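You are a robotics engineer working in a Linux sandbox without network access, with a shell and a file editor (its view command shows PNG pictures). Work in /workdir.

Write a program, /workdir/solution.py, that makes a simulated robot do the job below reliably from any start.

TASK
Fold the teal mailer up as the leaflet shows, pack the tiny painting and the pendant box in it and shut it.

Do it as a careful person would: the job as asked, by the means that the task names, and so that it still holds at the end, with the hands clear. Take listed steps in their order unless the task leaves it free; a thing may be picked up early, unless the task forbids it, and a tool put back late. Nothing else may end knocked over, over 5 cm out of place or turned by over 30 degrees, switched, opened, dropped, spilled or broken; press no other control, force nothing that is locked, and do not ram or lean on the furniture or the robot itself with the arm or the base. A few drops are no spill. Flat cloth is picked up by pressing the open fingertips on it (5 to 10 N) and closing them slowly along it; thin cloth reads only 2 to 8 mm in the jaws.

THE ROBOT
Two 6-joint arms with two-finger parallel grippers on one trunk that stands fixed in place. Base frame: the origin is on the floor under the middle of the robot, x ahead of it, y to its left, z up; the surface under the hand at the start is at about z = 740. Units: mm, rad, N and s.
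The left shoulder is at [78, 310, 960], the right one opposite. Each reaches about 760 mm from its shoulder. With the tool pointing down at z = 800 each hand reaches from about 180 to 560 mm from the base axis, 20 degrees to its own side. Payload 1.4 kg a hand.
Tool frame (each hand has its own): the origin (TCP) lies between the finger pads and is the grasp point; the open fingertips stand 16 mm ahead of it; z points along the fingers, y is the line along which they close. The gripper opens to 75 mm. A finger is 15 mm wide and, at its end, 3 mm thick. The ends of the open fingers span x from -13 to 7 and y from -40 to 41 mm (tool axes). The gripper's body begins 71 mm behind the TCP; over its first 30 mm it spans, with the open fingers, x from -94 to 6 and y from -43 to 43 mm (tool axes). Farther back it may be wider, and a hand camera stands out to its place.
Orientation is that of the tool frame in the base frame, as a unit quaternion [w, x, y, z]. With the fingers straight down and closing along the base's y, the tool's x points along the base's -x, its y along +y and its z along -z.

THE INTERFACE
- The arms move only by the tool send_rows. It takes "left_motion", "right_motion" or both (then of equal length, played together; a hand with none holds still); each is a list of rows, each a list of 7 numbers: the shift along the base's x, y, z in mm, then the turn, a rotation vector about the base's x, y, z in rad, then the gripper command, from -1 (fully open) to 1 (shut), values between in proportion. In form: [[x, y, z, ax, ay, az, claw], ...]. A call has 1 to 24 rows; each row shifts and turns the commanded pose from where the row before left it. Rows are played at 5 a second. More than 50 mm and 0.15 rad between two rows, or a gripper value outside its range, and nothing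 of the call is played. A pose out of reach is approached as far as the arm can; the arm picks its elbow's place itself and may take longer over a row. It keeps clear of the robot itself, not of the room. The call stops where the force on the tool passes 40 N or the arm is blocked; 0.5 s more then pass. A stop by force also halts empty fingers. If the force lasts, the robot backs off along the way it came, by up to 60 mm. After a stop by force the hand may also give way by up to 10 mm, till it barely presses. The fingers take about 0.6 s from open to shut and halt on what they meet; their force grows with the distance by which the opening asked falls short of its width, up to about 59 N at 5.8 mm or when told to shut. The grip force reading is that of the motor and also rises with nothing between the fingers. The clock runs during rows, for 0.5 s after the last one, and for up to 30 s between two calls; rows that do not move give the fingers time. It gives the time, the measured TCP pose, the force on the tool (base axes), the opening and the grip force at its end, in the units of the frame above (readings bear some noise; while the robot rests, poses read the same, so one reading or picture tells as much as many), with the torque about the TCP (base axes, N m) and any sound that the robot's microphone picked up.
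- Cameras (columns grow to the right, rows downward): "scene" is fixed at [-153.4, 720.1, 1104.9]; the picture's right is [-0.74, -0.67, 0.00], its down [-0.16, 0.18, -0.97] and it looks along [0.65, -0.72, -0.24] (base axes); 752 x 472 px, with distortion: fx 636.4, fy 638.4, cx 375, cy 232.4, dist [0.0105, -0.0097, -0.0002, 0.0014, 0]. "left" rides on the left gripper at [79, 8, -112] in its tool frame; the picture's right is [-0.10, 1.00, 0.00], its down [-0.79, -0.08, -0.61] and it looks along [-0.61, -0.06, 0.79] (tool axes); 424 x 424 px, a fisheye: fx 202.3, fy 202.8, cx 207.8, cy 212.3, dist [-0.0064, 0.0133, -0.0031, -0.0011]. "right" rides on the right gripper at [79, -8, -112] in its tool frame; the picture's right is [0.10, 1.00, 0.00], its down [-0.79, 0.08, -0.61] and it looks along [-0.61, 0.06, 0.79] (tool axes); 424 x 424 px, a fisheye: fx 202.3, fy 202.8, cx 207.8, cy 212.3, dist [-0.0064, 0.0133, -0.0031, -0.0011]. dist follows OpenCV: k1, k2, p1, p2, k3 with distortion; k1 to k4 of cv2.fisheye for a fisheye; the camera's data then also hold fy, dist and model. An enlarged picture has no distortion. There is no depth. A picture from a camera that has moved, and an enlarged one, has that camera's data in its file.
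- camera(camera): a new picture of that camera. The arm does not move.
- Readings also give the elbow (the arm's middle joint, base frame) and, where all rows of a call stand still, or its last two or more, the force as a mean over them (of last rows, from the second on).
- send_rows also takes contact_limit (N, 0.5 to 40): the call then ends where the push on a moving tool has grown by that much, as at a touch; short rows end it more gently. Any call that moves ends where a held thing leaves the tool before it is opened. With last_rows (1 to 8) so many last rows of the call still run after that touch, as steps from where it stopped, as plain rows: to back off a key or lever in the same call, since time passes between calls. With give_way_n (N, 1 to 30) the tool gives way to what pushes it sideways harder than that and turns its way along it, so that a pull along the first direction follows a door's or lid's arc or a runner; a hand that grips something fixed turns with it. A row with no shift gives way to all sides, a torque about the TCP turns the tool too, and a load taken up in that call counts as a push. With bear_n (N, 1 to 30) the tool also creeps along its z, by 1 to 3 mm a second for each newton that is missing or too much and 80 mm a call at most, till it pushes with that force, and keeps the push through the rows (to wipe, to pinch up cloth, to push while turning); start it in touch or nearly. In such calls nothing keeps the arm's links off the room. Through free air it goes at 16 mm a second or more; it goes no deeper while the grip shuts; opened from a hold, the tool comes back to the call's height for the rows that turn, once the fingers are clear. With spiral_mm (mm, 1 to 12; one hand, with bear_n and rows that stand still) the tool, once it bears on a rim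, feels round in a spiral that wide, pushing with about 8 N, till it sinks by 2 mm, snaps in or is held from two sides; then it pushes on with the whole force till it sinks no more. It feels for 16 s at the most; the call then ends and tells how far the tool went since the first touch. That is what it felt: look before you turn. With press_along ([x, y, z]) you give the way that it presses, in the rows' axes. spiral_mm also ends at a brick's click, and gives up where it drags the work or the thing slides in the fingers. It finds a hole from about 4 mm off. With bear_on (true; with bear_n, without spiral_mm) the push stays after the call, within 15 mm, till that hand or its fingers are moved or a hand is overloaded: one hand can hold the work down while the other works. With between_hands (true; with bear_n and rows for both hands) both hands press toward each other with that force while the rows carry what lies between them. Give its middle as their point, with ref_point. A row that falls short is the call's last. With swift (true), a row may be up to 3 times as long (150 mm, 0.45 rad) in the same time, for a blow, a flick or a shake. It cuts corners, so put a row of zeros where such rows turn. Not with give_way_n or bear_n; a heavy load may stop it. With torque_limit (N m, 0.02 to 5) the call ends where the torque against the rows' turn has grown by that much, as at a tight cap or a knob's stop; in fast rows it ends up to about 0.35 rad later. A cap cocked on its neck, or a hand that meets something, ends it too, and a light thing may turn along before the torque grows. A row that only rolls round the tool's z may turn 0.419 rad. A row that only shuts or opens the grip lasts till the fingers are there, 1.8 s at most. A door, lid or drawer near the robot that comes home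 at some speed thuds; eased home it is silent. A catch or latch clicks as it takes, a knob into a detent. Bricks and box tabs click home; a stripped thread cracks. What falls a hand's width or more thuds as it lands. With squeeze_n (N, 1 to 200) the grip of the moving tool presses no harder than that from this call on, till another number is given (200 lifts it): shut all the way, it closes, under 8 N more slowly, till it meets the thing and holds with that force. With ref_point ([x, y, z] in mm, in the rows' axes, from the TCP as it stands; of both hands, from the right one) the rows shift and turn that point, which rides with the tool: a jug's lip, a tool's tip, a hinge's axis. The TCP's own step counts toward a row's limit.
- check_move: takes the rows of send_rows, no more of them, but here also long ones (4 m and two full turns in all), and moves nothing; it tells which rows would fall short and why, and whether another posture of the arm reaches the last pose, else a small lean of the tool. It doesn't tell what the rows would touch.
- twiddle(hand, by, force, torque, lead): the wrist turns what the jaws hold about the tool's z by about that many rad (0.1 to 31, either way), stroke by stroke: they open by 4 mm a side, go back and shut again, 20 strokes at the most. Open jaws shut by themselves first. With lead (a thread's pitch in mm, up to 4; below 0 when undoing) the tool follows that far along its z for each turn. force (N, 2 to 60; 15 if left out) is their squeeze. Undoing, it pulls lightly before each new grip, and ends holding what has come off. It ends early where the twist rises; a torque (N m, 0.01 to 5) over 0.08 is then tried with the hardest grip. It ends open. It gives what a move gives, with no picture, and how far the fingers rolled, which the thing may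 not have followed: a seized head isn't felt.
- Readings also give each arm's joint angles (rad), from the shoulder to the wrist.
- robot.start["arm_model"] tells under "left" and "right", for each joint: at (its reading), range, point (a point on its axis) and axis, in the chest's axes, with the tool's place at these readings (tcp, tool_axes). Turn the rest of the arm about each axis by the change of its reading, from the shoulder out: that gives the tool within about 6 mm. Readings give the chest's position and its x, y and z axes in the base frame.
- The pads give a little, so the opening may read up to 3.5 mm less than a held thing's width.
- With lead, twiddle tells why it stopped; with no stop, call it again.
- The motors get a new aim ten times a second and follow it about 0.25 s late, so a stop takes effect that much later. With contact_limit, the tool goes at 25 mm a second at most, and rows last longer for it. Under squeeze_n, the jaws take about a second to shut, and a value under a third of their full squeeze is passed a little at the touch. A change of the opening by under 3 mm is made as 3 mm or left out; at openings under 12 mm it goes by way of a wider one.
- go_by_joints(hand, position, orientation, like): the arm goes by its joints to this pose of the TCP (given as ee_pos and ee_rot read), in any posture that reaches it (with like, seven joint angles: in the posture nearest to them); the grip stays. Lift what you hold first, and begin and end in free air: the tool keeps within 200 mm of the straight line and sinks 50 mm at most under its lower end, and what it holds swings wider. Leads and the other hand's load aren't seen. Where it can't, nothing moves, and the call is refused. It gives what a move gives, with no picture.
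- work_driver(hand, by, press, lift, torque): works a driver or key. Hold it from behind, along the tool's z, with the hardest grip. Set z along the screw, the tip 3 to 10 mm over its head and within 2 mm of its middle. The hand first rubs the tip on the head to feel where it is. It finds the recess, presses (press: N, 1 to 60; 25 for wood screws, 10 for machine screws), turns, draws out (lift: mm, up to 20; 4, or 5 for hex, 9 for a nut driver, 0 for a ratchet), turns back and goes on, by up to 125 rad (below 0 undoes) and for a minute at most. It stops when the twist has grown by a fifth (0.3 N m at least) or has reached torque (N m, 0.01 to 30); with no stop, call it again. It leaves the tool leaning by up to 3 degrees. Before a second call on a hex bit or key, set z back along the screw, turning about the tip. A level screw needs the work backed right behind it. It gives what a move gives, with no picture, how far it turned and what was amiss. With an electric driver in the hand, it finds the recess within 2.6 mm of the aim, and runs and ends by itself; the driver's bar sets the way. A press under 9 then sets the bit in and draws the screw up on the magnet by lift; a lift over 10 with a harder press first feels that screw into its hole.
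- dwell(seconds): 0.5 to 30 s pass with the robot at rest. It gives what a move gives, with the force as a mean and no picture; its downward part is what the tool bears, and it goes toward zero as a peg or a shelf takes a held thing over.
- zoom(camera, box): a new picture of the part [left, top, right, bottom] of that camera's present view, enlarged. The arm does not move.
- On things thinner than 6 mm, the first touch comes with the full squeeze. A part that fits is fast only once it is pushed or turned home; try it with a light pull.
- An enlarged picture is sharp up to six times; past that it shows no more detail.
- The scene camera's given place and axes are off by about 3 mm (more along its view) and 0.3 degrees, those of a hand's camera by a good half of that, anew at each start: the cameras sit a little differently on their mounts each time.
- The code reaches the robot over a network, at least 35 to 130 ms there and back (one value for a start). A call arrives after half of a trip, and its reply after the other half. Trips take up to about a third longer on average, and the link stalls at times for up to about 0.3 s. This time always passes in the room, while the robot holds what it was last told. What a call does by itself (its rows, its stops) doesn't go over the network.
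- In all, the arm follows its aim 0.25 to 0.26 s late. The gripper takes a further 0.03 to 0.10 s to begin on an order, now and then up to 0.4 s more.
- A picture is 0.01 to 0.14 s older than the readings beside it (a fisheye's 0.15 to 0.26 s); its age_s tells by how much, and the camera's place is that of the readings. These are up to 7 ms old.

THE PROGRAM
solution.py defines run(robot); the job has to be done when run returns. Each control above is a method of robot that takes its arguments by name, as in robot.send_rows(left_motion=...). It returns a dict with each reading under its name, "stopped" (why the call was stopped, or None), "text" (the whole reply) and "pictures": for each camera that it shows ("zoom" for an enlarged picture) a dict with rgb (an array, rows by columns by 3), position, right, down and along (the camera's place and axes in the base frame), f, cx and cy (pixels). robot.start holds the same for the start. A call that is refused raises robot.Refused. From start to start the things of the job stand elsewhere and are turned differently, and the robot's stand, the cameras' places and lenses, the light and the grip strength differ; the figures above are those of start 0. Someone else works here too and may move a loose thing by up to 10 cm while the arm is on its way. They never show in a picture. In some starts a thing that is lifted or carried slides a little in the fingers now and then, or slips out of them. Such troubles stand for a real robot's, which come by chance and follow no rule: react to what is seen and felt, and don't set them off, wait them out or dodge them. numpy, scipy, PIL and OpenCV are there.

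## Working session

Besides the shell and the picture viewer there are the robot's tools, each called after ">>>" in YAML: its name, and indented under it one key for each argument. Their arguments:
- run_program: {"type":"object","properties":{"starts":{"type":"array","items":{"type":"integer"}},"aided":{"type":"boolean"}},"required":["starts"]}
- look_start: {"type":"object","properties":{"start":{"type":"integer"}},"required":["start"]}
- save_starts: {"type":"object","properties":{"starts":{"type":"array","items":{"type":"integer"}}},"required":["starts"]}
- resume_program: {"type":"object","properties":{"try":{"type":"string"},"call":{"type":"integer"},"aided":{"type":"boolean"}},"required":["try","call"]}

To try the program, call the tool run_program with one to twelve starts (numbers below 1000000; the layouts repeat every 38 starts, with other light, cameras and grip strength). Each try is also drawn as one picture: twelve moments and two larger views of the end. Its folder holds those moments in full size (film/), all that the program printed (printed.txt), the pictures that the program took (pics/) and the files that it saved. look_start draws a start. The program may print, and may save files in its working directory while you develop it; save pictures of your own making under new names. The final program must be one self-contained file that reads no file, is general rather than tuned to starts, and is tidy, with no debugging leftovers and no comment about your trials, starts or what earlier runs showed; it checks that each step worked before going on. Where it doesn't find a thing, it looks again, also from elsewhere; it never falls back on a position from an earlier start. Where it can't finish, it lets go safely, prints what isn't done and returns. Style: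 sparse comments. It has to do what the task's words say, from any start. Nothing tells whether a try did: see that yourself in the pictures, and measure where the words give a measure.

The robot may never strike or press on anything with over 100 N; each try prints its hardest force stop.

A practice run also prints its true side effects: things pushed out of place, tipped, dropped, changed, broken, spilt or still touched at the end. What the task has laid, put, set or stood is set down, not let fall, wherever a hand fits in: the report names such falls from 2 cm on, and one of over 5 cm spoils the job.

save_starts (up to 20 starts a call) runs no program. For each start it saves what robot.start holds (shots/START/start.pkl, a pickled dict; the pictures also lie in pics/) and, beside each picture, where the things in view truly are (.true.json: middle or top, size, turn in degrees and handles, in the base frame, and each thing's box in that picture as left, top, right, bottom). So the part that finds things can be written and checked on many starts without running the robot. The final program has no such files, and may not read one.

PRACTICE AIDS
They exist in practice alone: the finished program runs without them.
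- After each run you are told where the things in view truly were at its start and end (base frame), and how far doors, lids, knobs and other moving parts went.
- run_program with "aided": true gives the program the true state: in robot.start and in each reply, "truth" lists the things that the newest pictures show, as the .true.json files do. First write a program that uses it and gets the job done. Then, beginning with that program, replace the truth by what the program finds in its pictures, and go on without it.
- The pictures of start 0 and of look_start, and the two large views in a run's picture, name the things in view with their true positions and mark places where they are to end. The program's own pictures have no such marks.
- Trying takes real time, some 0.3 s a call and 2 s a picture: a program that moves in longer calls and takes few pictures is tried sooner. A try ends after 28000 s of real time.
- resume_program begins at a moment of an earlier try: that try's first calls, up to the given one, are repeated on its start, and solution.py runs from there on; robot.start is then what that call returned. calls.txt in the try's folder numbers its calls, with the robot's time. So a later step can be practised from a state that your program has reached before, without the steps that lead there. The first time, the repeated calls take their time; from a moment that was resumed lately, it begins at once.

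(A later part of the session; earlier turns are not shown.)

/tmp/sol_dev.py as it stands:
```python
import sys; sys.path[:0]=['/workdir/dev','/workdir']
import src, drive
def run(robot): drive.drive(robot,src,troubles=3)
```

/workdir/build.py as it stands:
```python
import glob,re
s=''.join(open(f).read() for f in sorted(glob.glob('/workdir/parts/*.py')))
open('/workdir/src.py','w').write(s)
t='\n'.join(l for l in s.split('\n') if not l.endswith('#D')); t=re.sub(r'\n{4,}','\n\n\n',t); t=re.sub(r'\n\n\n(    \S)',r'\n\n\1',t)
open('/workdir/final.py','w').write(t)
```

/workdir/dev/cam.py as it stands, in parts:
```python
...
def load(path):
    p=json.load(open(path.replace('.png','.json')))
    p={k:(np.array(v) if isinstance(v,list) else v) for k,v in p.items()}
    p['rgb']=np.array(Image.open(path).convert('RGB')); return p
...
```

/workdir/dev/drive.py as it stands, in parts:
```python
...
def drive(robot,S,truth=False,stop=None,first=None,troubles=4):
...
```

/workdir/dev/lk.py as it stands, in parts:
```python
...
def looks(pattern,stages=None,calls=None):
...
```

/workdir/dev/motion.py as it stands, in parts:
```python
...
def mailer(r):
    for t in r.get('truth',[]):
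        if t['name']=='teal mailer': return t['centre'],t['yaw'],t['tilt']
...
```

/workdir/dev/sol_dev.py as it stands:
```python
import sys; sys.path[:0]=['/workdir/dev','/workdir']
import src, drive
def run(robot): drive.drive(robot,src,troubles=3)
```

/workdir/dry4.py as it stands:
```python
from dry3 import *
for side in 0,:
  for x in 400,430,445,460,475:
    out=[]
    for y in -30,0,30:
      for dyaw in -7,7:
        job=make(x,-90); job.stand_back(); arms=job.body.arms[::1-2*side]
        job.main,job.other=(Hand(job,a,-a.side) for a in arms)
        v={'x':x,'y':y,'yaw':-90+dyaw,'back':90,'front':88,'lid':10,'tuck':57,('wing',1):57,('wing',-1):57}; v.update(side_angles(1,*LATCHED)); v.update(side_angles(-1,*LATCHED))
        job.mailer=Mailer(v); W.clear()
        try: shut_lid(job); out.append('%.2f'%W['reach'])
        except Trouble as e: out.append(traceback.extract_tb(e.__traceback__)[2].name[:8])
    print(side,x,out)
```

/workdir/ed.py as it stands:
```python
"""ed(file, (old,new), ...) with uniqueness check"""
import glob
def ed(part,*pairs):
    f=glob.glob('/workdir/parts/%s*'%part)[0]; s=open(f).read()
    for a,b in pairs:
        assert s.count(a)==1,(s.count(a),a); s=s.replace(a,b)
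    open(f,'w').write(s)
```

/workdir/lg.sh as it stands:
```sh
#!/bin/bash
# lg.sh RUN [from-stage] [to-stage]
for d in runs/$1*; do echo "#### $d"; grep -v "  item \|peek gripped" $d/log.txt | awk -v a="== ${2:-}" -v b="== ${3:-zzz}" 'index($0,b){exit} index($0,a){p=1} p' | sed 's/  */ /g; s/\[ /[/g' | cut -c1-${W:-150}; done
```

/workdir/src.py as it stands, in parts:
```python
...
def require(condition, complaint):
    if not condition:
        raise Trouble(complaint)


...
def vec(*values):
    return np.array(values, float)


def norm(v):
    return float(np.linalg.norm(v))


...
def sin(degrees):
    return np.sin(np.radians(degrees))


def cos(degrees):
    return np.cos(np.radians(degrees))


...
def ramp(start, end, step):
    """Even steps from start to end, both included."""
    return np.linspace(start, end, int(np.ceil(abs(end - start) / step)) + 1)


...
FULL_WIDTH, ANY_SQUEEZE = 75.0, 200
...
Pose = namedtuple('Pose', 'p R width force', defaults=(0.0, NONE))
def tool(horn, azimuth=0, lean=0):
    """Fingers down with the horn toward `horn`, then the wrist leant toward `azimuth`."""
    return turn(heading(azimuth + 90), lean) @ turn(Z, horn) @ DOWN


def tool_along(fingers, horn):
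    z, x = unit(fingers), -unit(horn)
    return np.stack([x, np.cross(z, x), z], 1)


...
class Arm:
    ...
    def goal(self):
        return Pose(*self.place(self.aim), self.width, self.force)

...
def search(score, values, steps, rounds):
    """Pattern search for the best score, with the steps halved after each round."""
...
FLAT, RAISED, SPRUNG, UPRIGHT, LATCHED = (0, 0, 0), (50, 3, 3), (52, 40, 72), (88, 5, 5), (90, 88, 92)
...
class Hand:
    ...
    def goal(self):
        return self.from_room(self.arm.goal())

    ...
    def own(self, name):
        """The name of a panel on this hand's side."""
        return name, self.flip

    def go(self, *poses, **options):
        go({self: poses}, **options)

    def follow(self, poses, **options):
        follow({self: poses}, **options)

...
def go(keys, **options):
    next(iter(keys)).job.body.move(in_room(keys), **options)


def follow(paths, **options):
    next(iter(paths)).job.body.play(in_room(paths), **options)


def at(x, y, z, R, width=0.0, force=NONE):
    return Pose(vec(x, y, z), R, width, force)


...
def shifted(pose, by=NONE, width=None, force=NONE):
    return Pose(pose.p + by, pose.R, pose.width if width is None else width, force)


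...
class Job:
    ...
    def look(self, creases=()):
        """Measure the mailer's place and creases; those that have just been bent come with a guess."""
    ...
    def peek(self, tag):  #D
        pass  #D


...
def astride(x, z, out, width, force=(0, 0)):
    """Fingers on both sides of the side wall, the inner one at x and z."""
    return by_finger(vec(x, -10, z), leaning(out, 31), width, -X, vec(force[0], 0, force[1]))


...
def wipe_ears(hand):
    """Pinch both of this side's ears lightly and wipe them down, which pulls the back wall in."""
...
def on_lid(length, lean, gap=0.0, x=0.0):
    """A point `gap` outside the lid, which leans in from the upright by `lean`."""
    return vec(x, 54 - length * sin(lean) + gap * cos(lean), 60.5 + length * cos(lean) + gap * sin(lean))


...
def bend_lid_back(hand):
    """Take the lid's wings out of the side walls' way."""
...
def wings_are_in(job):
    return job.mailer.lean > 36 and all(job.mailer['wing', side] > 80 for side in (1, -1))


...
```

View /tmp/m.png

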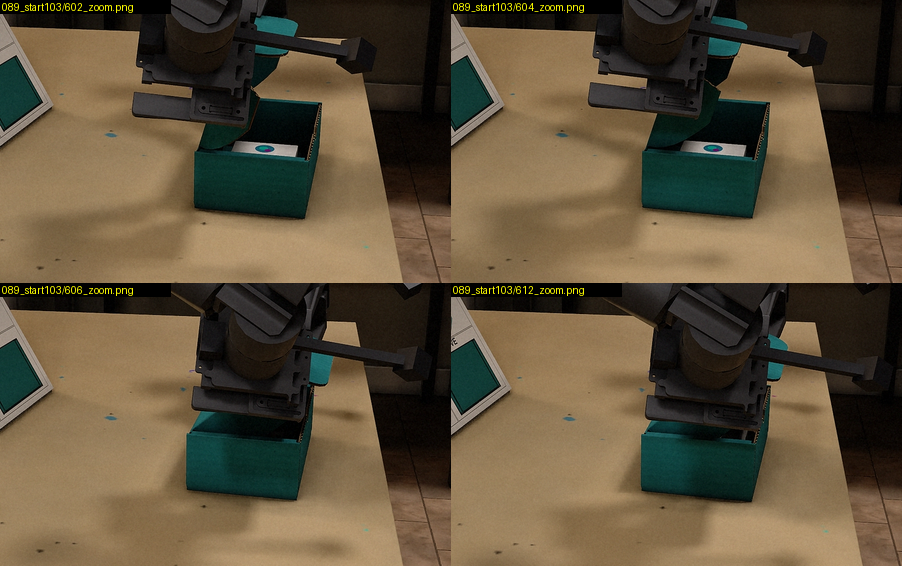

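```bash
cd /workdir && cat > /tmp/e1.py <<'E'
import sys; sys.path[:0]=['/workdir/dev','/workdir']
import src, drive
from src import *
def fork(lean, x, inward=0.0, down=0.0):
    fingers = tool(90, -15, 56)[:, 2]
    R, width = tool_along(fingers, Y - fingers * fingers[1]), np.interp(lean, [20, 55], [FULL_WIDTH, 52])
    apart = -np.sign(R[2, 1]) * width * R[:, 1]
    ahead, above = np.interp(lean, [5, 18, 50], [4, 1, -5]), np.interp(lean, [3, 20], [6, 3])
    upper = on_lid(104.5, lean, x=x - apart[0]) - ahead * Y + above * Z
    return Pose(upper + apart / 2, R, width, vec(-inward, 0, -down))
def lower_lid(job):
    hands, lean = (job.main, job.other), job.mailer.lean
    first = max(lean, 18)
    go({hand: [shifted(fork(lean, 150), 24 * Z)] for hand in hands}, squeeze_n=ANY_SQUEEZE)
    go({hand: [shifted(fork(lean, 104), 22 * Z)] for hand in hands}, step=12)
    for path in ([fork(a, 104, 0, 2) for a in np.linspace(lean, first, 7)],
                 [fork(first, x, inward, 2) for x, inward in np.linspace((100, 0.3), (75, 2), 7)],
                 [fork(a, 75, 2, np.interp(a, [18, 45], [2, 1.4])) for a in ramp(first, 53, 3)]):
        follow({hand: path for hand in hands})
        job.peek('forks')  #D
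    job.look({'lid': 50, ('wing', 1): 88, ('wing', -1): 88})
    require(wings_are_in(job), 'the wings did not go in')
    go({hand: [shifted(hand.goal(), 22 * X, force=-1.3 * Z)] for hand in hands}, rows=4)
    job.peek('forks')  #D
src.fork=fork; src.lower_lid=lower_lid
def run(robot): drive.drive(robot,src,troubles=1,stop='shut_lid')
E
cp /tmp/e1.py solution.py; python3 - <<'E'
import sys; sys.path[:0]=['/workdir/dev','/workdir']
import solution as s, numpy as np
for l in 18,30,40,45,50,53,56:
    f=s.fork(l,75); R=f.R; ap=-np.sign(R[2,1])*f.width*R[:,1]; lo=f.p+ap/2; up=f.p-ap/2
    rel=lo-s.on_lid(0,0); print(l,lo.round(),up.round(),'s,d',round(rel@s.vec(0,-s.sin(l),s.cos(l))),round(rel@s.vec(0,-s.cos(l),-s.sin(l))))
E
```

```text
18 [ 75.  21. 102.] [ 32.  21. 163.] s,d 50 19
30 [75.  3. 98.] [ 36.   3. 154.] s,d 58 25
40 [ 75. -10.  93.] [ 40. -10. 144.] s,d 66 28
45 [ 75. -16.  89.] [ 41. -16. 137.] s,d 70 29
50 [ 75. -21.  85.] [ 43. -21. 131.] s,d 73 29
53 [ 75. -24.  83.] [ 44. -24. 126.] s,d 76 30
56 [ 75. -28.  79.] [ 45. -28. 122.] s,d 78 30
```

>>> resume_program:
  try: "088_start103"
  call: 548
  aided: true

```text
start 103: the program ran to its end; ended at 906 s after 84 calls; force stops 0; side effects: none; picture: runs/090_start103/film.png
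truly, at the start (base frame, mm): teal mailer middle [550.0, 79.0, 741.0], turned 47.0 degrees; tiny painting middle [580.0, 404.0, 748.0], turned -61.0 degrees; teal mailer inside top [547.0, 82.0, 743.0], turned 47.0 degrees; pendant box middle [597.0, -239.0, 749.0], turned 179.0 degrees; teal mailer tuck flap middle [371.0, 245.0, 741.0], turned to -0.0 degrees (shut 90.0, open 0.0); teal mailer right lid wing middle [495.0, 264.0, 741.0], turned to 0.0 degrees (shut 90.0, open 0.0); teal mailer lid middle [429.0, 192.0, 741.0], turned to -0.0 degrees (shut 90.0, open 0.0)
truly, at the end (base frame, mm): teal mailer middle [437.0, -5.0, 741.0], turned -96.0 degrees; teal mailer right wall top middle [428.0, -89.0, 801.0], turned to 90.2 degrees (shut 90.0, open 0.0); teal mailer left wall top middle [447.0, 80.0, 801.0], turned to 88.2 degrees (shut 90.0, open 0.0); teal mailer right outer wall middle [428.0, -93.0, 771.0], turned to 89.5 degrees (shut 90.0, open 0.0); teal mailer right lid wing middle [430.0, -82.0, 777.0], turned to 88.6 degrees (shut 90.0, open 0.0); teal mailer right inner wall middle [429.0, -86.0, 771.0], turned to 89.4 degrees (shut 90.0, open 0.0); teal mailer left outer wall middle [447.0, 83.0, 771.0], turned to 89.5 degrees (shut 90.0, open 0.0); teal mailer left inner wall middle [446.0, 76.0, 772.0], turned to 91.1 degrees (shut 90.0, open 0.0); teal mailer left lid wing middle [447.0, 72.0, 777.0], turned to 88.9 degrees (shut 90.0, open 0.0); teal mailer lid middle [438.0, -5.0, 798.0], turned to 91.5 degrees (shut 90.0, open 0.0); teal mailer front wall middle [383.0, 1.0, 771.0], turned to 89.3 degrees (shut 90.0, open 0.0); teal mailer tuck flap middle [386.0, 1.0, 770.0], turned to 88.1 degrees (shut 90.0, open 0.0); teal mailer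 back wall middle [491.0, -10.0, 771.0], turned to 91.0 degrees (shut 90.0, open 0.0)
truly, parts that move: teal mailer tuck flap turns from 90 (shut) to 0 (open) degrees: -0 at the start, -0 to 117.3 on the way, 88.1 at the end; teal mailer right lid wing turns from 90 (shut) to 0 (open) degrees: 0 at the start, 0 to 100 on the way, 88.6 at the end; teal mailer lid turns from 90 (shut) to 0 (open) degrees: -0 at the start, -0 to 91.5 on the way, 91.5 at the end; teal mailer right wall top turns from 90 (shut) to 0 (open) degrees: 89.9 at the start, 89.9 to 90.3 on the way, 90.2 at the end; teal mailer right outer wall turns from 90 (shut) to 0 (open) degrees: 89.5 at the start, 89.5 to 90.1 on the way, 89.5 at the end; teal mailer right inner wall turns from 90 (shut) to 0 (open) degrees: 89.4 at the start, 89.4 to 89.4 on the way, 89.4 at the end; teal mailer left lid wing turns from 90 (shut) to 0 (open) degrees: 55.6 at the start, 55.6 to 105.6 on the way, 88.9 at the end; teal mailer front wall turns from 90 (shut) to 0 (open) degrees: 89.5 at the start, 89.2 to 89.5 on the way, 89.3 at the end
```

```bash
cd /workdir; W=170 ./lg.sh 090 shut_lid
```

```text
#### runs/090_start103
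548 == shut_lid t=811
552 peek forks d[-0 -1 0] t0 tuck=75 lid=15 i-=91 | L[80 17 132] e[-2 -4 0] w75 R[81 19 133] e[-2 -2 0] w75
554 peek forks d[3 -1 0] t0 w+=96 lid=17 w-=94 | L[55 19 132] e[1 -1 0] w75 R[55 18 131] e[1 -3 -1] w75
556 peek forks d[10 -1 0] t0 tuck=60 w+=100 lid=50 w-=103 back=91 | L[54 -25 104] e[-5 -1 0] w54 R[56 -27 104] e[-3 -2 0] w53
560 look [438, -7, -96] t0 w-=106 | err 0.3 0.2 0.4 
562 peek forks d[1 -0 1] t0 w+=88 w-=88 | L[81 -38 104] e[0 -2 -1] w54 R[81 -35 104] e[-2 0 -1] w53
569 look [439, -7, -96] t0 | err 1.5 0.8 0.4 
571 peek taken d[-2 -1 -0] t0 tuck=62 | L[-9 -31 119] e[3 -2 -1] w51 R[83 -37 104] e[0 0 -1] w53
577 look [439, -7, -95] t0 | err 0.5 -0.1 -0.8 
584 look [439, -7, -95] t0 tuck=64 | err -0.3 -0.3 -0.7 
590 peek bent d[1 0 -0] t0 tuck=111 lid=49 | L[-7 -11 105] e[5 -1 0] w48 R[85 -8 60] e[0 1 -4] w0
594 look [440, -7, -96] t0 | err 0.4 -0.3 0.4 
598 peek entering d[-0 0 -0] t0 tuck=117 lid=56 | L[-9 -19 93] e[3 0 1] w43 R[85 -10 60] e[0 1 -4] w0
602 peek entered d[-0 0 -0] t0 lid=70 | L[-9 -26 74] e[3 0 1] w43 R[85 -10 60] e[-1 1 -4] w0
606 look [440, -7, -96] t0 | err 0.7 -0.7 0.2 
608 peek freed d[-1 1 -0] t0 tuck=103 | L[-7 -31 78] e[1 14 -3] w75 R[85 -10 60] e[-1 1 -4] w0
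610 peek lowered d[-1 1 -0] t0 tuck=95 lid=84 | L[-8 -35 67] e[1 13 2] w75 R[85 -10 59] e[0 1 -5] w0
614 peek left d[-1 1 -0] t0 | L[-8 -36 66] e[0 13 2] w75 R[150 -10 102] e[0 1 1] w0
620 look [438, -7, -96] t0 | err 1.7 2.1 -0.0 lid+8
632 look [438, -7, -96] t0 tuck=88 lid=92 | err 1.3 0.9 -0.2 
STOPPED 632
```

```bash
cd /workdir; for d in runs/083_* runs/088_*; do echo -n "${d:5:12} "; grep "peek forks" $d/log.txt | head -3 | tail -2 | sed 's/  */ /g; s/\[ /[/g; s/.*forks d//; s/tuck=[0-9]*//; s/[LR]\[[^]]*\]//g; s/t0//; s/ [a-z]*+\?-\?=9[01] \(.*|\)/ \1/' | tr '\n' ' ' | sed 's/  */ /g'; echo; done
```

```text
083_start105 [4 -3 1] w-=94 w+=97 | e[0 -3 -1] w75 e[1 -1 -1] w75 [9 -3 2] lid=46 | e[-4 -4 -3] w57 e[-3 -2 -2] w56 
083_start112 [1 -2 0] w+=96 lid=15 w-=95 | e[1 -3 -2] w75 e[1 -3 0] w75 [7 -2 0] lid=45 w-=97 | e[-2 -3 -2] w56 e[-4 -2 -1] w56 
083_start138 [2 -0 -0] w+=98 w-=94 | e[1 -2 0] w75 e[-3 -4 -2] w75 [5 -0 1] w+=94 lid=41 w-=99 | e[-5 -1 1] w54 e[-3 -3 -1] w57 
083_start140 [-1 -2 1] w-=96 w+=95 | e[1 -3 -2] w75 e[-1 -4 0] w75 [3 -2 1] lid=46 w+=100 | e[-4 -2 -1] w56 e[-3 -4 0] w54 
083_start76 [2 -2 0] w+=94 w-=95 | e[2 -1 -1] w75 e[0 -2 -1] w75 [8 -2 0] w+=99 w-=97 lid=44 | e[-4 -3 -1] w55 e[-5 -4 -1] w55 
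083_start77 [3 -1 1] w+=92 lid=18 w-=94 | e[2 -2 -3] w75 e[1 -3 -2] w75 [7 -1 0] w+=94 lid=45 w-=97 | e[-2 -3 -3] w55 e[-4 -3 -2] w54 
083_start78 [4 -1 -1] w-=93 lid=16 w+=98 | e[0 -3 -2] w75 e[0 -4 -2] w75 [9 -0 -1] w-=96 lid=43 | e[-4 0 -1] w56 e[-3 -4 -2] w56 
083_start79 [3 -3 0] w+=97 | e[2 -1 -2] w75 e[1 -2 -2] w75 [9 -4 1] w+=88 lid=44 w-=93 | e[-3 -3 -1] w57 e[-3 -4 -2] w57 
083_start80 [1 -3 0] w-=95 lid=18 w+=99 | e[0 -2 -1] w75 e[-1 -5 -2] w75 [5 -1 0] w-=97 lid=46 w+=97 | e[-3 -3 -2] w57 e[-4 -2 0] w54 
083_start81 [1 -2 0] w+=96 w-=92 | e[2 -3 -2] w75 e[1 -3 -2] w75 [5 -1 0] lid=44 | e[-2 -4 -3] w56 e[-2 -3 0] w54 
083_start82 [3 -2 1] w+=99 w-=94 | e[-1 -2 0] w75 e[-1 -2 -1] w75 [6 -1 1] w+=97 lid=42 w-=98 | e[-6 -2 1] w55 e[-4 -4 -1] w56 
083_start83 [2 -3 0] w-=94 w+=98 | e[0 -3 -1] w75 e[1 -1 -2] w75 [6 -3 1] lid=45 | e[-4 -3 -1] w57 e[-2 -3 -1] w57 
088_start101 [3 -1 -0] w+=98 lid=16 w-=95 | e[0 -2 0] w75 e[-1 -3 -2] w75 [9 -1 -0] w+=88 lid=44 w-=88 | e[-4 -6 -1] w55 e[-4 -4 -3] w56 
088_start103 [4 -1 0] w+=96 w-=96 | e[-1 -3 -1] w75 e[-1 -3 -1] w75 [9 -2 -1] lid=43 w-=98 | e[-5 -3 -1] w55 e[-3 -3 -2] w57 
088_start104 
088_start106 [-0 -2 -0] w+=97 w-=97 | e[0 -3 -1] w75 e[-1 -4 -1] w75 [5 -2 -0] w+=100 lid=47 | e[-3 -2 -2] w54 e[-4 -2 -1] w54 
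088_start107 [1 -1 -0] w-=93 w+=98 | e[0 0 -1] w75 e[-1 -4 -1] w75 [5 -2 -0] w-=96 lid=46 | e[-5 -2 -2] w58 e[-3 -3 -2] w55 
088_start84 [3 -3 0] w-=93 w+=98 lid=18 | e[0 -2 -1] w75 e[0 -4 -2] w75 [9 -3 0] w-=88 w+=88 lid=44 | e[-6 -3 0] w57 e[-3 -4 -2] w57 
088_start87 [4 -2 0] w-=96 lid=19 w+=99 | e[0 -3 -1] w75 e[0 -3 -2] w75 [10 -2 -1] w-=89 lid=46 w+=95 | e[-4 -4 -2] w55 e[-1 -2 -2] w56 
088_start89 [1 -2 -0] w-=95 w+=96 | e[0 -3 -1] w75 e[-1 -1 -2] w75 [8 -0 -0] w-=89 lid=42 w+=88 | e[-4 -4 -1] w57 e[-3 -3 -2] w55 
088_start93 
088_start97 [2 -1 0] w-=94 w+=96 | e[1 -1 -1] w75 e[-1 -2 -1] w75 [5 -2 0] lid=43 w-=98 | e[-3 -2 0] w55 e[-3 -3 -2] w57 
088_start98 [2 -0 -0] w+=96 w-=98 | e[0 -3 -1] w75 e[1 -4 -1] w75 [6 -0 -1] w+=97 lid=45 | e[-4 -3 -1] w55 e[-3 -3 0] w56 
088_start99 [3 -1 1] w-=94 lid=17 w+=98 | e[0 -3 -1] w75 e[0 0 -2] w75 [8 -1 1] lid=43 | e[-3 -2 1] w54 e[-4 -2 -1] w54 
```

```bash
cd /workdir && cat bk.py; python3 bk.py 083,088 2>&1 | cut -c1-220; grep -n "" runs/087_start87/calls.txt | sed -n 300,304p
```

```text
import sys,glob,pickle,re; sys.path[:0]=['/workdir/dev']
import hook
for d in sorted(sum((glob.glob('runs/%s*'%p) for p in sys.argv[1].split(',')),[])):
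    L={l['n']:l for l in pickle.load(open(d+'/looks.pkl','rb'))} if glob.glob(d+'/looks.pkl') else {}
    T={}; cur={}
    for e in hook.read(d):
        for t in e[3].get('truth') or []:
            if 'now' in t: cur[t['name'][12:]]=t['now']
        T[e[0]]=dict(cur)
    out=[]; stage=''
    for l in open(d+'/log.txt'):
        if ' == ' in l: stage=l.split()[2]; continue
        m=re.match(r'(\d+)\s+(peek|look) (\w*)',l)
        if not m: continue
        n=int(m[1]); t=T[n]
        if stage=='stand_walls_up':
            if m[2]=='look' and n in L: out.append('%.1f/%.1f'%(L[n]['est']['back'],t['back wall']))
            elif m[3]=='clasped': out.append('| C%.1f'%t['back wall'])
        if stage.startswith('close') and m[3]=='rolled':
            out.append('R%.1f f%.1f t%.0f'%(t['back wall'],t['front wall'],min([v for k,v in t.items() if 'top' in k and v>20] or [0])))
    if out: print(d[5:].replace('start',''),' '.join(out))
083_105 83.1/82.7 86.0/86.0 87.2/87.2 | C87.3 86.8/87.3 86.5/87.3 87.4/87.1 R87.3 f88.2 t81 R88.0 f88.3 t81
083_112 80.5/82.3 82.7/85.4 85.1/88.2 89.0/91.5 | C92.2 89.5/92.2 91.3/92.2 92.0/92.0 R91.1 f87.7 t81 R91.1 f88.0 t80
083_138 80.0/81.6 85.3/86.9 86.7/87.8 | C87.9 86.8/87.9 86.5/87.9 86.7/87.8 R87.7 f88.3 t79 R87.9 f88.3 t77
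083_140 81.2/82.1 87.7/89.9 | C91.5 90.2/91.5 81.3/82.3 87.5/88.8 | C89.3 87.4/89.3 88.3/89.3 90.3/89.2 R89.2 f88.5 t79 R89.4 f88.5 t80
083_76 81.4/80.5 85.8/85.9 86.7/87.6 | C87.7 86.8/87.7 87.6/87.8 89.0/87.8 R87.8 f88.1 t82 R88.3 f88.2 t84
083_77 80.5/80.5 85.4/85.5 86.8/86.9 | C87.0 86.9/87.0 87.1/87.0 88.3/86.8 R86.7 f87.6 t82 R87.9 f87.8 t85
083_78 81.4/82.4 85.3/86.4 88.7/89.7 | C89.8 88.8/89.8 89.3/89.8 89.4/89.9 R89.4 f87.8 t79 R89.6 f87.9 t77
083_79 81.7/81.7 88.0/88.1 | C89.0 89.4/89.0 88.8/89.1 88.6/89.3 R89.1 f88.2 t82 R89.4 f88.1 t79
083_80 81.3/80.7 84.7/85.6 86.0/88.0 | C88.0 85.6/88.0 87.7/88.0 89.6/87.9 R87.8 f88.1 t82 R88.2 f88.2 t80
083_81 81.2/81.4 87.4/87.9 | C87.9 87.1/88.0 87.1/88.1 90.4/88.1 R88.1 f87.6 t83 R88.4 f87.9 t80
083_82 80.4/81.0 86.9/88.1 | C88.3 87.2/88.3 87.9/88.4 88.0/88.6 R88.5 f88.3 t81 R88.7 f88.3 t80
083_83 81.0/81.9 83.1/84.2 88.0/89.3 | C90.3 89.0/90.3 89.8/90.3 89.7/90.1 R90.0 f88.2 t81 R90.2 f88.3 t81
088_101 81.6/81.7 89.0/88.9 | C92.2 92.0/92.2 81.5/81.7 84.6/84.7 85.8/86.3 88.0/88.7 | C89.2 88.9/89.2 88.4/89.2 88.8/89.0 R89.0 f88.1 t78 R89.2 f88.3 t80
088_103 80.4/81.7 86.5/87.5 | C87.7 87.0/87.7 86.9/87.7 87.3/87.6 R87.4 f87.5 t80 R87.8 f87.8 t80
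088_104 82.8/83.0 86.3/87.3 | C87.8 86.7/87.8 88.0/88.0 87.9/88.2 R87.9 f80.9 t63 80.5/80.3 85.2/87.2 87.8/89.1 | C89.9 88.8/89.9 88.6/90.1 89.3/90.1 80.1/80.2 86.3/88.5 | C91.0 87.1/91.0 89.7/91.1 89.8/91.1 79.7/79.9 86
088_106 81.7/82.5 86.2/87.1 | C88.1 87.0/88.1 87.8/88.2 89.0/88.3 R88.3 f87.9 t80 R88.6 f87.9 t82
088_107 82.5/81.6 87.4/88.0 | C90.0 89.5/90.0 89.0/90.1 91.5/90.2 R89.4 f87.9 t82 R89.7 f87.9 t79
088_84 82.5/83.1 84.2/85.1 86.5/87.3 | C86.7 85.8/86.7 85.8/86.6 86.4/86.4 R86.6 f87.7 t82 R87.8 f87.8 t81
088_87 82.0/82.5 87.9/88.9 | C91.3 90.4/91.3 82.1/82.4 86.1/86.9 | C87.6 86.5/87.6 86.9/87.8 88.2/88.0 R87.7 f88.0 t78 R88.4 f88.1 t81
088_89 81.8/82.4 86.7/87.4 | C87.5 86.8/87.6 87.6/87.6 87.3/87.7 R87.7 f88.2 t81 R88.1 f88.2 t80
088_93 81.8/82.1 87.7/87.7 | C87.9 88.0/87.9 88.3/88.1 88.3/88.1 R88.0 f88.5 t84 78.8/80.3 86.4/87.7 | C87.9 87.1/87.9 87.9/88.0 87.6/88.1 74.8/79.1 84.2/88.1 85.8/88.3 88.0/88.4 | C88.5 87.0/88.5 87.4/88.1
088_97 81.2/81.8 87.5/88.4 | C88.6 87.8/88.6 87.7/88.7 88.7/88.7 R88.4 f88.2 t84 R88.6 f88.2 t82
088_98 81.3/81.0 85.9/85.7 89.0/88.6 | C88.7 89.2/88.7 89.4/88.8 91.2/88.8 R88.7 f87.5 t81 R89.0 f87.8 t81
088_99 81.7/82.7 86.6/87.7 | C88.0 87.0/88.0 87.5/88.2 87.8/88.4 R88.4 f88.2 t82 R88.6 f88.1 t83
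300:300 485.3 s send_rows
301:301 486.3 s send_rows
302:302 487.2 s send_rows
303:303 488.2 s send_rows
304:304 489.2 s send_rows
```

```bash
cd /workdir && python3 - <<'E'
import sys,glob,re,numpy as np
for d in sorted(sum((glob.glob('runs/%s_*'%r) for r in ('075','077','082','083','088')),[])):
    first={}; out=[]; stage=''; m0=None
    for l in open(d+'/log.txt'):
        if ' == ' in l: stage=l.split()[2]
        m=re.search(r'item (painting|pendant box) \[([^\]]*)\]',l)
        if m:
            p=np.array(m[2].split(','),float); q=first.get(m[1])
            if q is not None and 6<np.linalg.norm(p-q)<125: out.append('%s %s %s->%s'%(stage,m[1],q[:2],p[:2]))
            first[m[1]]=p
    if out: print(d[5:],out)
E
cat parts/65_goods.py
```

```text
075_start51 ['clear_table pendant box [ 520. -365.]->[ 512. -397.]']
075_start52 ['clear_table pendant box [ 413. -342.]->[ 515. -396.]']
075_start53 ['clear_table pendant box [ 554. -369.]->[ 511. -417.]']
075_start54 ['clear_table painting [431. 232.]->[395. 301.]']
075_start55 ['clear_table painting [431. 354.]->[518. 399.]']
077_start56 ['clear_table pendant box [ 477. -192.]->[ 465. -258.]']
077_start57 ['clear_table pendant box [ 522. -429.]->[ 595. -433.]', 'clear_table pendant box [ 595. -433.]->[ 518. -400.]']
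077_start59 ['clear_table painting [463. 359.]->[514. 401.]', 'pack painting [514. 401.]->[555. 433.]']
077_start60 ['clear_table pendant box [ 490. -508.]->[ 536. -431.]']
077_start63 ['clear_table pendant box [ 525. -406.]->[ 495. -437.]']
077_start64 ['clear_table pendant box [ 440. -325.]->[ 514. -399.]']
077_start65 ['clear_table painting [580. 404.]->[514. 419.]']
082_start102 ['clear_table pendant box [ 440. -325.]->[ 514. -404.]']
082_start69 ['clear_table pendant box [ 556. -308.]->[ 508. -405.]']
082_start70 ['pack pendant box [ 509. -404.]->[ 465. -465.]']
082_start71 ['clear_table pendant box [ 510. -282.]->[ 512. -398.]']
082_start72 ['clear_table painting [531. 351.]->[517. 400.]', 'clear_table pendant box [ 407. -345.]->[ 518. -395.]']
082_start73 ['clear_table pendant box [ 600. -347.]->[ 513. -398.]']
082_start74 ['clear_table painting [445. 297.]->[519. 397.]']
082_start75 ['clear_table pendant box [ 532. -321.]->[ 505. -400.]']
082_start95 ['clear_table pendant box [ 522. -429.]->[ 520. -403.]', 'pack painting [515. 398.]->[565. 419.]']
083_start112 ['clear_table painting [445. 297.]->[517. 399.]']
083_start138 ['clear_table painting [401. 395.]->[520. 394.]']
083_start140 ['clear_table pendant box [ 440. -325.]->[ 515. -403.]']
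083_start76 ['clear_table pendant box [ 518. -297.]->[ 518. -404.]']
083_start79 ['clear_table pendant box [ 468. -449.]->[ 533. -420.]', 'pack painting [520. 394.]->[529. 313.]']
083_start80 ['clear_table pendant box [ 411. -436.]->[ 492. -422.]', 'pack painting [522. 394.]->[554. 479.]']
083_start81 ['clear_table painting [520. 312.]->[522. 399.]']
083_start82 ['clear_table pendant box [ 300. -279.]->[ 286. -358.]']
088_start101 ['clear_table pendant box [ 525. -406.]->[ 511. -442.]']
088_start103 ['clear_table painting [580. 404.]->[513. 420.]']
088_start104 ['clear_table pendant box [ 352. -479.]->[ 436. -447.]', 'clear_table pendant box [ 436. -447.]->[ 521. -419.]']
088_start107 ['clear_table painting [528. 367.]->[522. 400.]', 'clear_table pendant box [ 556. -308.]->[ 516. -401.]']
088_start84 ['clear_table pendant box [ 519. -380.]->[ 507. -401.]']
088_start89 ['clear_table pendant box [ 520. -365.]->[ 512. -398.]']
088_start93 ['clear_table painting [431. 354.]->[520. 397.]']
088_start97 ['clear_table painting [463. 360.]->[516. 401.]', 'clear_table pendant box [ 443. -209.]->[ 410. -162.]']
088_start98 ['clear_table pendant box [ 490. -508.]->[ 533. -434.]']


# ---------------------------------------------------------------- handling the goods

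GOODS_SQUEEZE = 10
Way = namedtuple('Way', 'lean skew roll back', defaults=(0, 0, 0))
PACKING_WAYS = [Way(30)]
ALL_WAYS = [Way(lean, skew, roll, back) for lean in range(-25, 60, 5) for skew in (0, 12, -12, 24, -24)
            for roll in (0, 8, -8) for back in (0, 18)]


def has_room(job, arm, pose, margin=0.08):
    q, reach = arm.joints(pose)
    centres, radii = arm_balls(arm.side, q + arm.error[:6])
    return (reach > margin and np.all(centres[1:, 2] - radii[1:] > TABLE + 3) and platform_gap(centres, radii) > 15
            and np.all(job.table.to_leaflet(centres) > radii + 5))


def item_grip(item, way, width=FULL_WIDTH):
    """Fingers across the item's short side, with the horn toward its yaw and the wrist leant back from there."""
    azimuth, foot = item.yaw + way.skew, 7 * sin(way.lean)
    height = 2.5 + max(foot, -2 * foot) + 30 * abs(sin(way.roll))
    p = item.p - way.back * heading(item.yaw) + foot * heading(azimuth) + height * Z
    return Pose(p, turn(heading(azimuth), way.roll) @ tool(azimuth, azimuth + 180, way.lean), width)


def above_item(item, way):
    return drawn_back(shifted(item_grip(item, way), 25 * Z), 45, FULL_WIDTH)


def can_grip(job, arm, item, way, margin=0.08):
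    grip = item_grip(item, way)
    approach = shifted(grip, 30 * Z), above_item(item, way)
    return has_room(job, arm, grip, margin) and all(arm.reach(pose) > 0.4 * margin for pose in approach)


def choose_grip(job, arm, item, ways):
    """The plainest grip that the arm can reach: the item with its yaw from that end, and the way."""
    def cost(choice):
        item, way = choice
        return abs(way.lean - 30) + abs(item.yaw) / 4 + 3 * abs(way.skew) + 8 * abs(way.roll) + 2 * way.back

    choices = [(item._replace(yaw=wrap(item.yaw + half)), way) for half in (0, 180) for way in ways]
    return next((choice for choice in sorted(choices, key=cost) if can_grip(job, arm, *choice)), None)


def spot_item(job, name, near=None):
    """Look for an item: round a place, then from farther back all over the table."""
    def views():
        return [job.eyes.view(shot, job.mailer.origin) for shot in job.eyes.hand_shots()]

    item = None
    if near is not None:
        item = find_item(name, views(), job.mailer, job.open_table() & (np.linalg.norm(GRID - near, axis=-1) < 150))
    if not item:
        overview = []
        for x, y, lean in (420, -120, 25), (340, -260, 0), (380, -300, 25):
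            job.body.swing({arm: sided(arm, vec(x, y, 940), 0, 180, lean) for arm in job.body.arms})
            overview += views()
        item = find_item(name, overview, job.mailer, job.open_table())
    job.items[name] = item
    job.note('item', name, item)  #D
    require(item, f'the {name} was not found')
    return item


def holds(arm, name):
    return -7 < arm.opening - GOODS[name][1] < 14


def pick_up(job, arm, name, ways):
    """Grip an item in one of these ways and lift it a little. Gives the way, or None if none is in reach."""
    body = job.body
    item = job.items[name] or spot_item(job, name)
    for _ in range(6):
        choice = choose_grip(job, arm, item, ways)
        if not choice:
            job.items[name] = None
            return None
        before, way = choice
        body.swing({arm: above_item(before, way)})
        item = spot_item(job, name, before.p)
        item = item._replace(yaw=before.yaw + wrap(item.yaw - before.yaw, 180))
        if norm(item.p - before.p) > 20 or abs(item.yaw - before.yaw) > 20 or not can_grip(job, arm, item, way, 0.03):
            continue
        grip = item_grip(item, way)
        body.move({arm: [shifted(grip, 30 * Z), grip]}, step=10, rows=3)
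        body.move({arm: [shifted(grip, width=0)]}, rows=7, squeeze_n=GOODS_SQUEEZE)
        job.peek('gripped %s %.1f' % (way, arm.opening))  #D
        if holds(arm, name):
            body.move({arm: [shifted(grip, 18 * Z, 0)]}, rows=4)
            if holds(arm, name):
                return way
        body.move({arm: [grip, above_item(item, way)]}, rows=3)
        item = spot_item(job, name, item.p)
    raise Trouble(f'the {name} could not be picked up')


def parking_places(job, arm, name):
    """Places to the arm's side that the folding leaves alone, the best first."""
    others = [item.p for item in job.items.values() if item and item.name != name]
    to_blank = distance_to(footprint(job.mailer))

    def room(p):
        column, row = np.rint(cells(p)).astype(int)
        gaps = [to_blank[row, column] - 45, job.table.to_leaflet(p[None])[0] - 20, *(norm(p - q) - 50 for q in others)]
        return min(*gaps, 70) - norm(p[:2] - (520, 400 * arm.side)) / 4

    places = [vec(x, y * arm.side, TABLE) for x in range(400, 580, 20) for y in range(380, 460, 20)]
    return [Item(name, p, 0) for p in sorted(places, key=room, reverse=True)]


def goods_arms(job):
    """Each item with the arm on its side."""
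    names = sorted(GOODS, key=lambda name: -(job.items[name] or spot_item(job, name)).p[1])
    return list(zip(job.body.arms, names))


def park(job, arm, name):
    """Set an item aside, lengthwise to the arm."""
    for _ in range(5):
        way = pick_up(job, arm, name, ALL_WAYS)
        require(way, f'the {name} is out of reach')
        places = parking_places(job, arm, name)
        parked = next((item for item in places if can_grip(job, arm, item, way)), places[0])
        place = item_grip(parked, way, 0)
        job.way_back[arm] = [shifted(arm.goal(), -18 * Z)]
        job.body.move({arm: [shifted(place, 18 * Z)]}, step=15)
        carried = holds(arm, name)
        job.body.move({arm: [place]}, rows=5)
        del job.way_back[arm]
        job.body.move({arm: [shifted(place, width=FULL_WIDTH)]}, rows=4)
        job.body.move({arm: [above_item(parked, way)]})
        if norm(spot_item(job, name, parked.p if carried else None).p - places[0].p) < 30:
            return
    raise Trouble(f'the {name} could not be moved aside')


def clear_table(job):
    for arm, name in goods_arms(job):
        if name not in job.parked:
            park(job, arm, name)
            job.parked.add(name)
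    job.stand_back()
```

```bash
cd /workdir && python3 - <<'E'
from ed import ed
ed('85',("np.interp(lean, [20, 52], [FULL_WIDTH, 55])","np.interp(lean, [20, 55], [FULL_WIDTH, 52])"),
 ("np.interp(lean, [5, 18], [10, 8]), np.interp(lean, [3, 20], [7, 3])","np.interp(lean, [5, 18, 50], [4, 1, -5]), np.interp(lean, [3, 20], [6, 3])"),
 ("[fork(a, 75, 2, np.interp(a, [18, 45], [2, 1.4])) for a in ramp(first, 50, 3)]","[fork(a, 75, *[np.interp(a, [18, 45], [2, 1.4])] * 2) for a in ramp(first, 53, 3)]"),
 ("job.look({'lid': 47, ('wing'","job.look({'lid': 50, ('wing'"),
 ("and the upper one over the tuck's crease","and the upper one on the tuck's crease"))
ed('85',("""def fork(lean, x, inward=0.0, down=0.0):""","def fork(lean, x, inward=0.0, down=0.0):"),
 ("[fork(a, 75, *[np.interp(a, [18, 45], [2, 1.4])] * 2) for a in ramp(first, 53, 3)]","[fork(a, 75, force, force) for a, force in np.linspace((first, 2), (53, 1.3), 13)]"))
ed('10',('''from collections import namedtuple''','''import re
from collections import namedtuple'''),
 ("""            if stopped or 'would meet' in reply['text']:
""","""            barred = re.findall(r'would meet.*?short by ([\\d.]+) mm', reply['text'])
            if stopped or any(float(distance) > 15 for distance in barred):
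"""))
ed('80',("def wipe_ears(hand):","def wipe_ears(hand, aim):"),
 ("hand.go(at(92, 16, 27, R, 44), rows=4)\n    hand.go(at(85, 16, 27, R)","hand.go(at(92, 15, 27, R, 44), rows=4)\n    hand.go(at(85, 15, 27, R)"),
 ("missing = 88 - job.mailer['back']","missing = aim - job.mailer['back']"),
 ("""    for _ in range(4):
        wipe_ears(hand)
""","""    aim = 88
    for _ in range(5):
        wipe_ears(hand, aim)
"""),
 ("""            return
        hand.go(shifted(hand.goal(), width=44), rows=5)
""","""            return
        aim += 0.4 * np.clip(87.5 - hand.job.mailer['back'], -4, 3)
        hand.go(shifted(hand.goal(), width=44), rows=5)
"""),
 ("""    require(job.mailer['front'] > 80, 'the front wall fell back')
    bend_lid_back(job.other)
""","""    bend_lid_back(job.other)
    require(job.mailer['front'] > 84, 'the front wall fell back')
"""),
 ("job.mailer[hand.own('inner')] > 30","job.mailer[hand.own('top')] > 25"),
 ("astride(52, 20, 0, 42, down)","astride(52, 20, 2, 42, down)"))
ed('30',("""FLAT, RAISED, SPRUNG, UPRIGHT, LATCHED = (0, 0, 0), (50, 3, 3), (52, 40, 72), (88, 5, 5), (90, 88, 92)
""","""UPRIGHT, LATCHED = (88, 5, 5), (90, 88, 92)
SIDES = (0, 0, 0), (50, 3, 3), (45, 48, 16), (52, 40, 72), UPRIGHT, LATCHED
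"""),("for angles in (FLAT, RAISED, SPRUNG, UPRIGHT, LATCHED)])","for angles in SIDES])"))
E
grep -n "FLAT\|RAISED\|SPRUNG" parts/*.py; python3 build.py; python3 dry4.py 2>&1 | tail -12; python3 - <<'E'
import pickle
L=pickle.load(open('/workdir/runs/083_start79/looks.pkl','rb'))
for l in L:
    if l['stage'] in('stand_walls_up','close_first_side'): print(l['n'],l['stage'],round(l['guess']['front'],1),round(l['est']['front'],1),l['truth'].get('front'))
E
```

```text
0 400 ['0.39', '0.54', '0.38', '0.56', '0.39', '0.58']
0 430 ['0.39', '0.53', '0.39', '0.56', '0.36', '0.55']
0 445 ['0.35', '0.43', '0.35', '0.53', '0.33', '0.52']
0 460 ['0.26', '0.32', '0.30', '0.48', '0.28', '0.50']
0 475 ['0.16', '0.22', '0.24', '0.37', '0.23', '0.47']
280 stand_walls_up 88 87.7 88.4
286 stand_walls_up 88 87.8 88.4
293 stand_walls_up 88 87.9 88.5
300 stand_walls_up 87.9 89.4 88.5
311 stand_walls_up 89.4 68.4 88.5
325 close_first_side 68.4 92 88.2
351 close_first_side 92 83.8 88.2
368 close_first_side 83.8 89.5 88.2
```

```bash
cd /workdir && python3 - <<'E'
from ed import ed
ed('80',("""    require(job.mailer['front'] > 84, 'the front wall fell back')
""","""    require(abs(job.mailer['front'] - 80) > 4, 'the front wall sprang back to its rest')
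"""))
E
python3 build.py; cp dev/sol_dev.py solution.py
```

```text
(no output)
```

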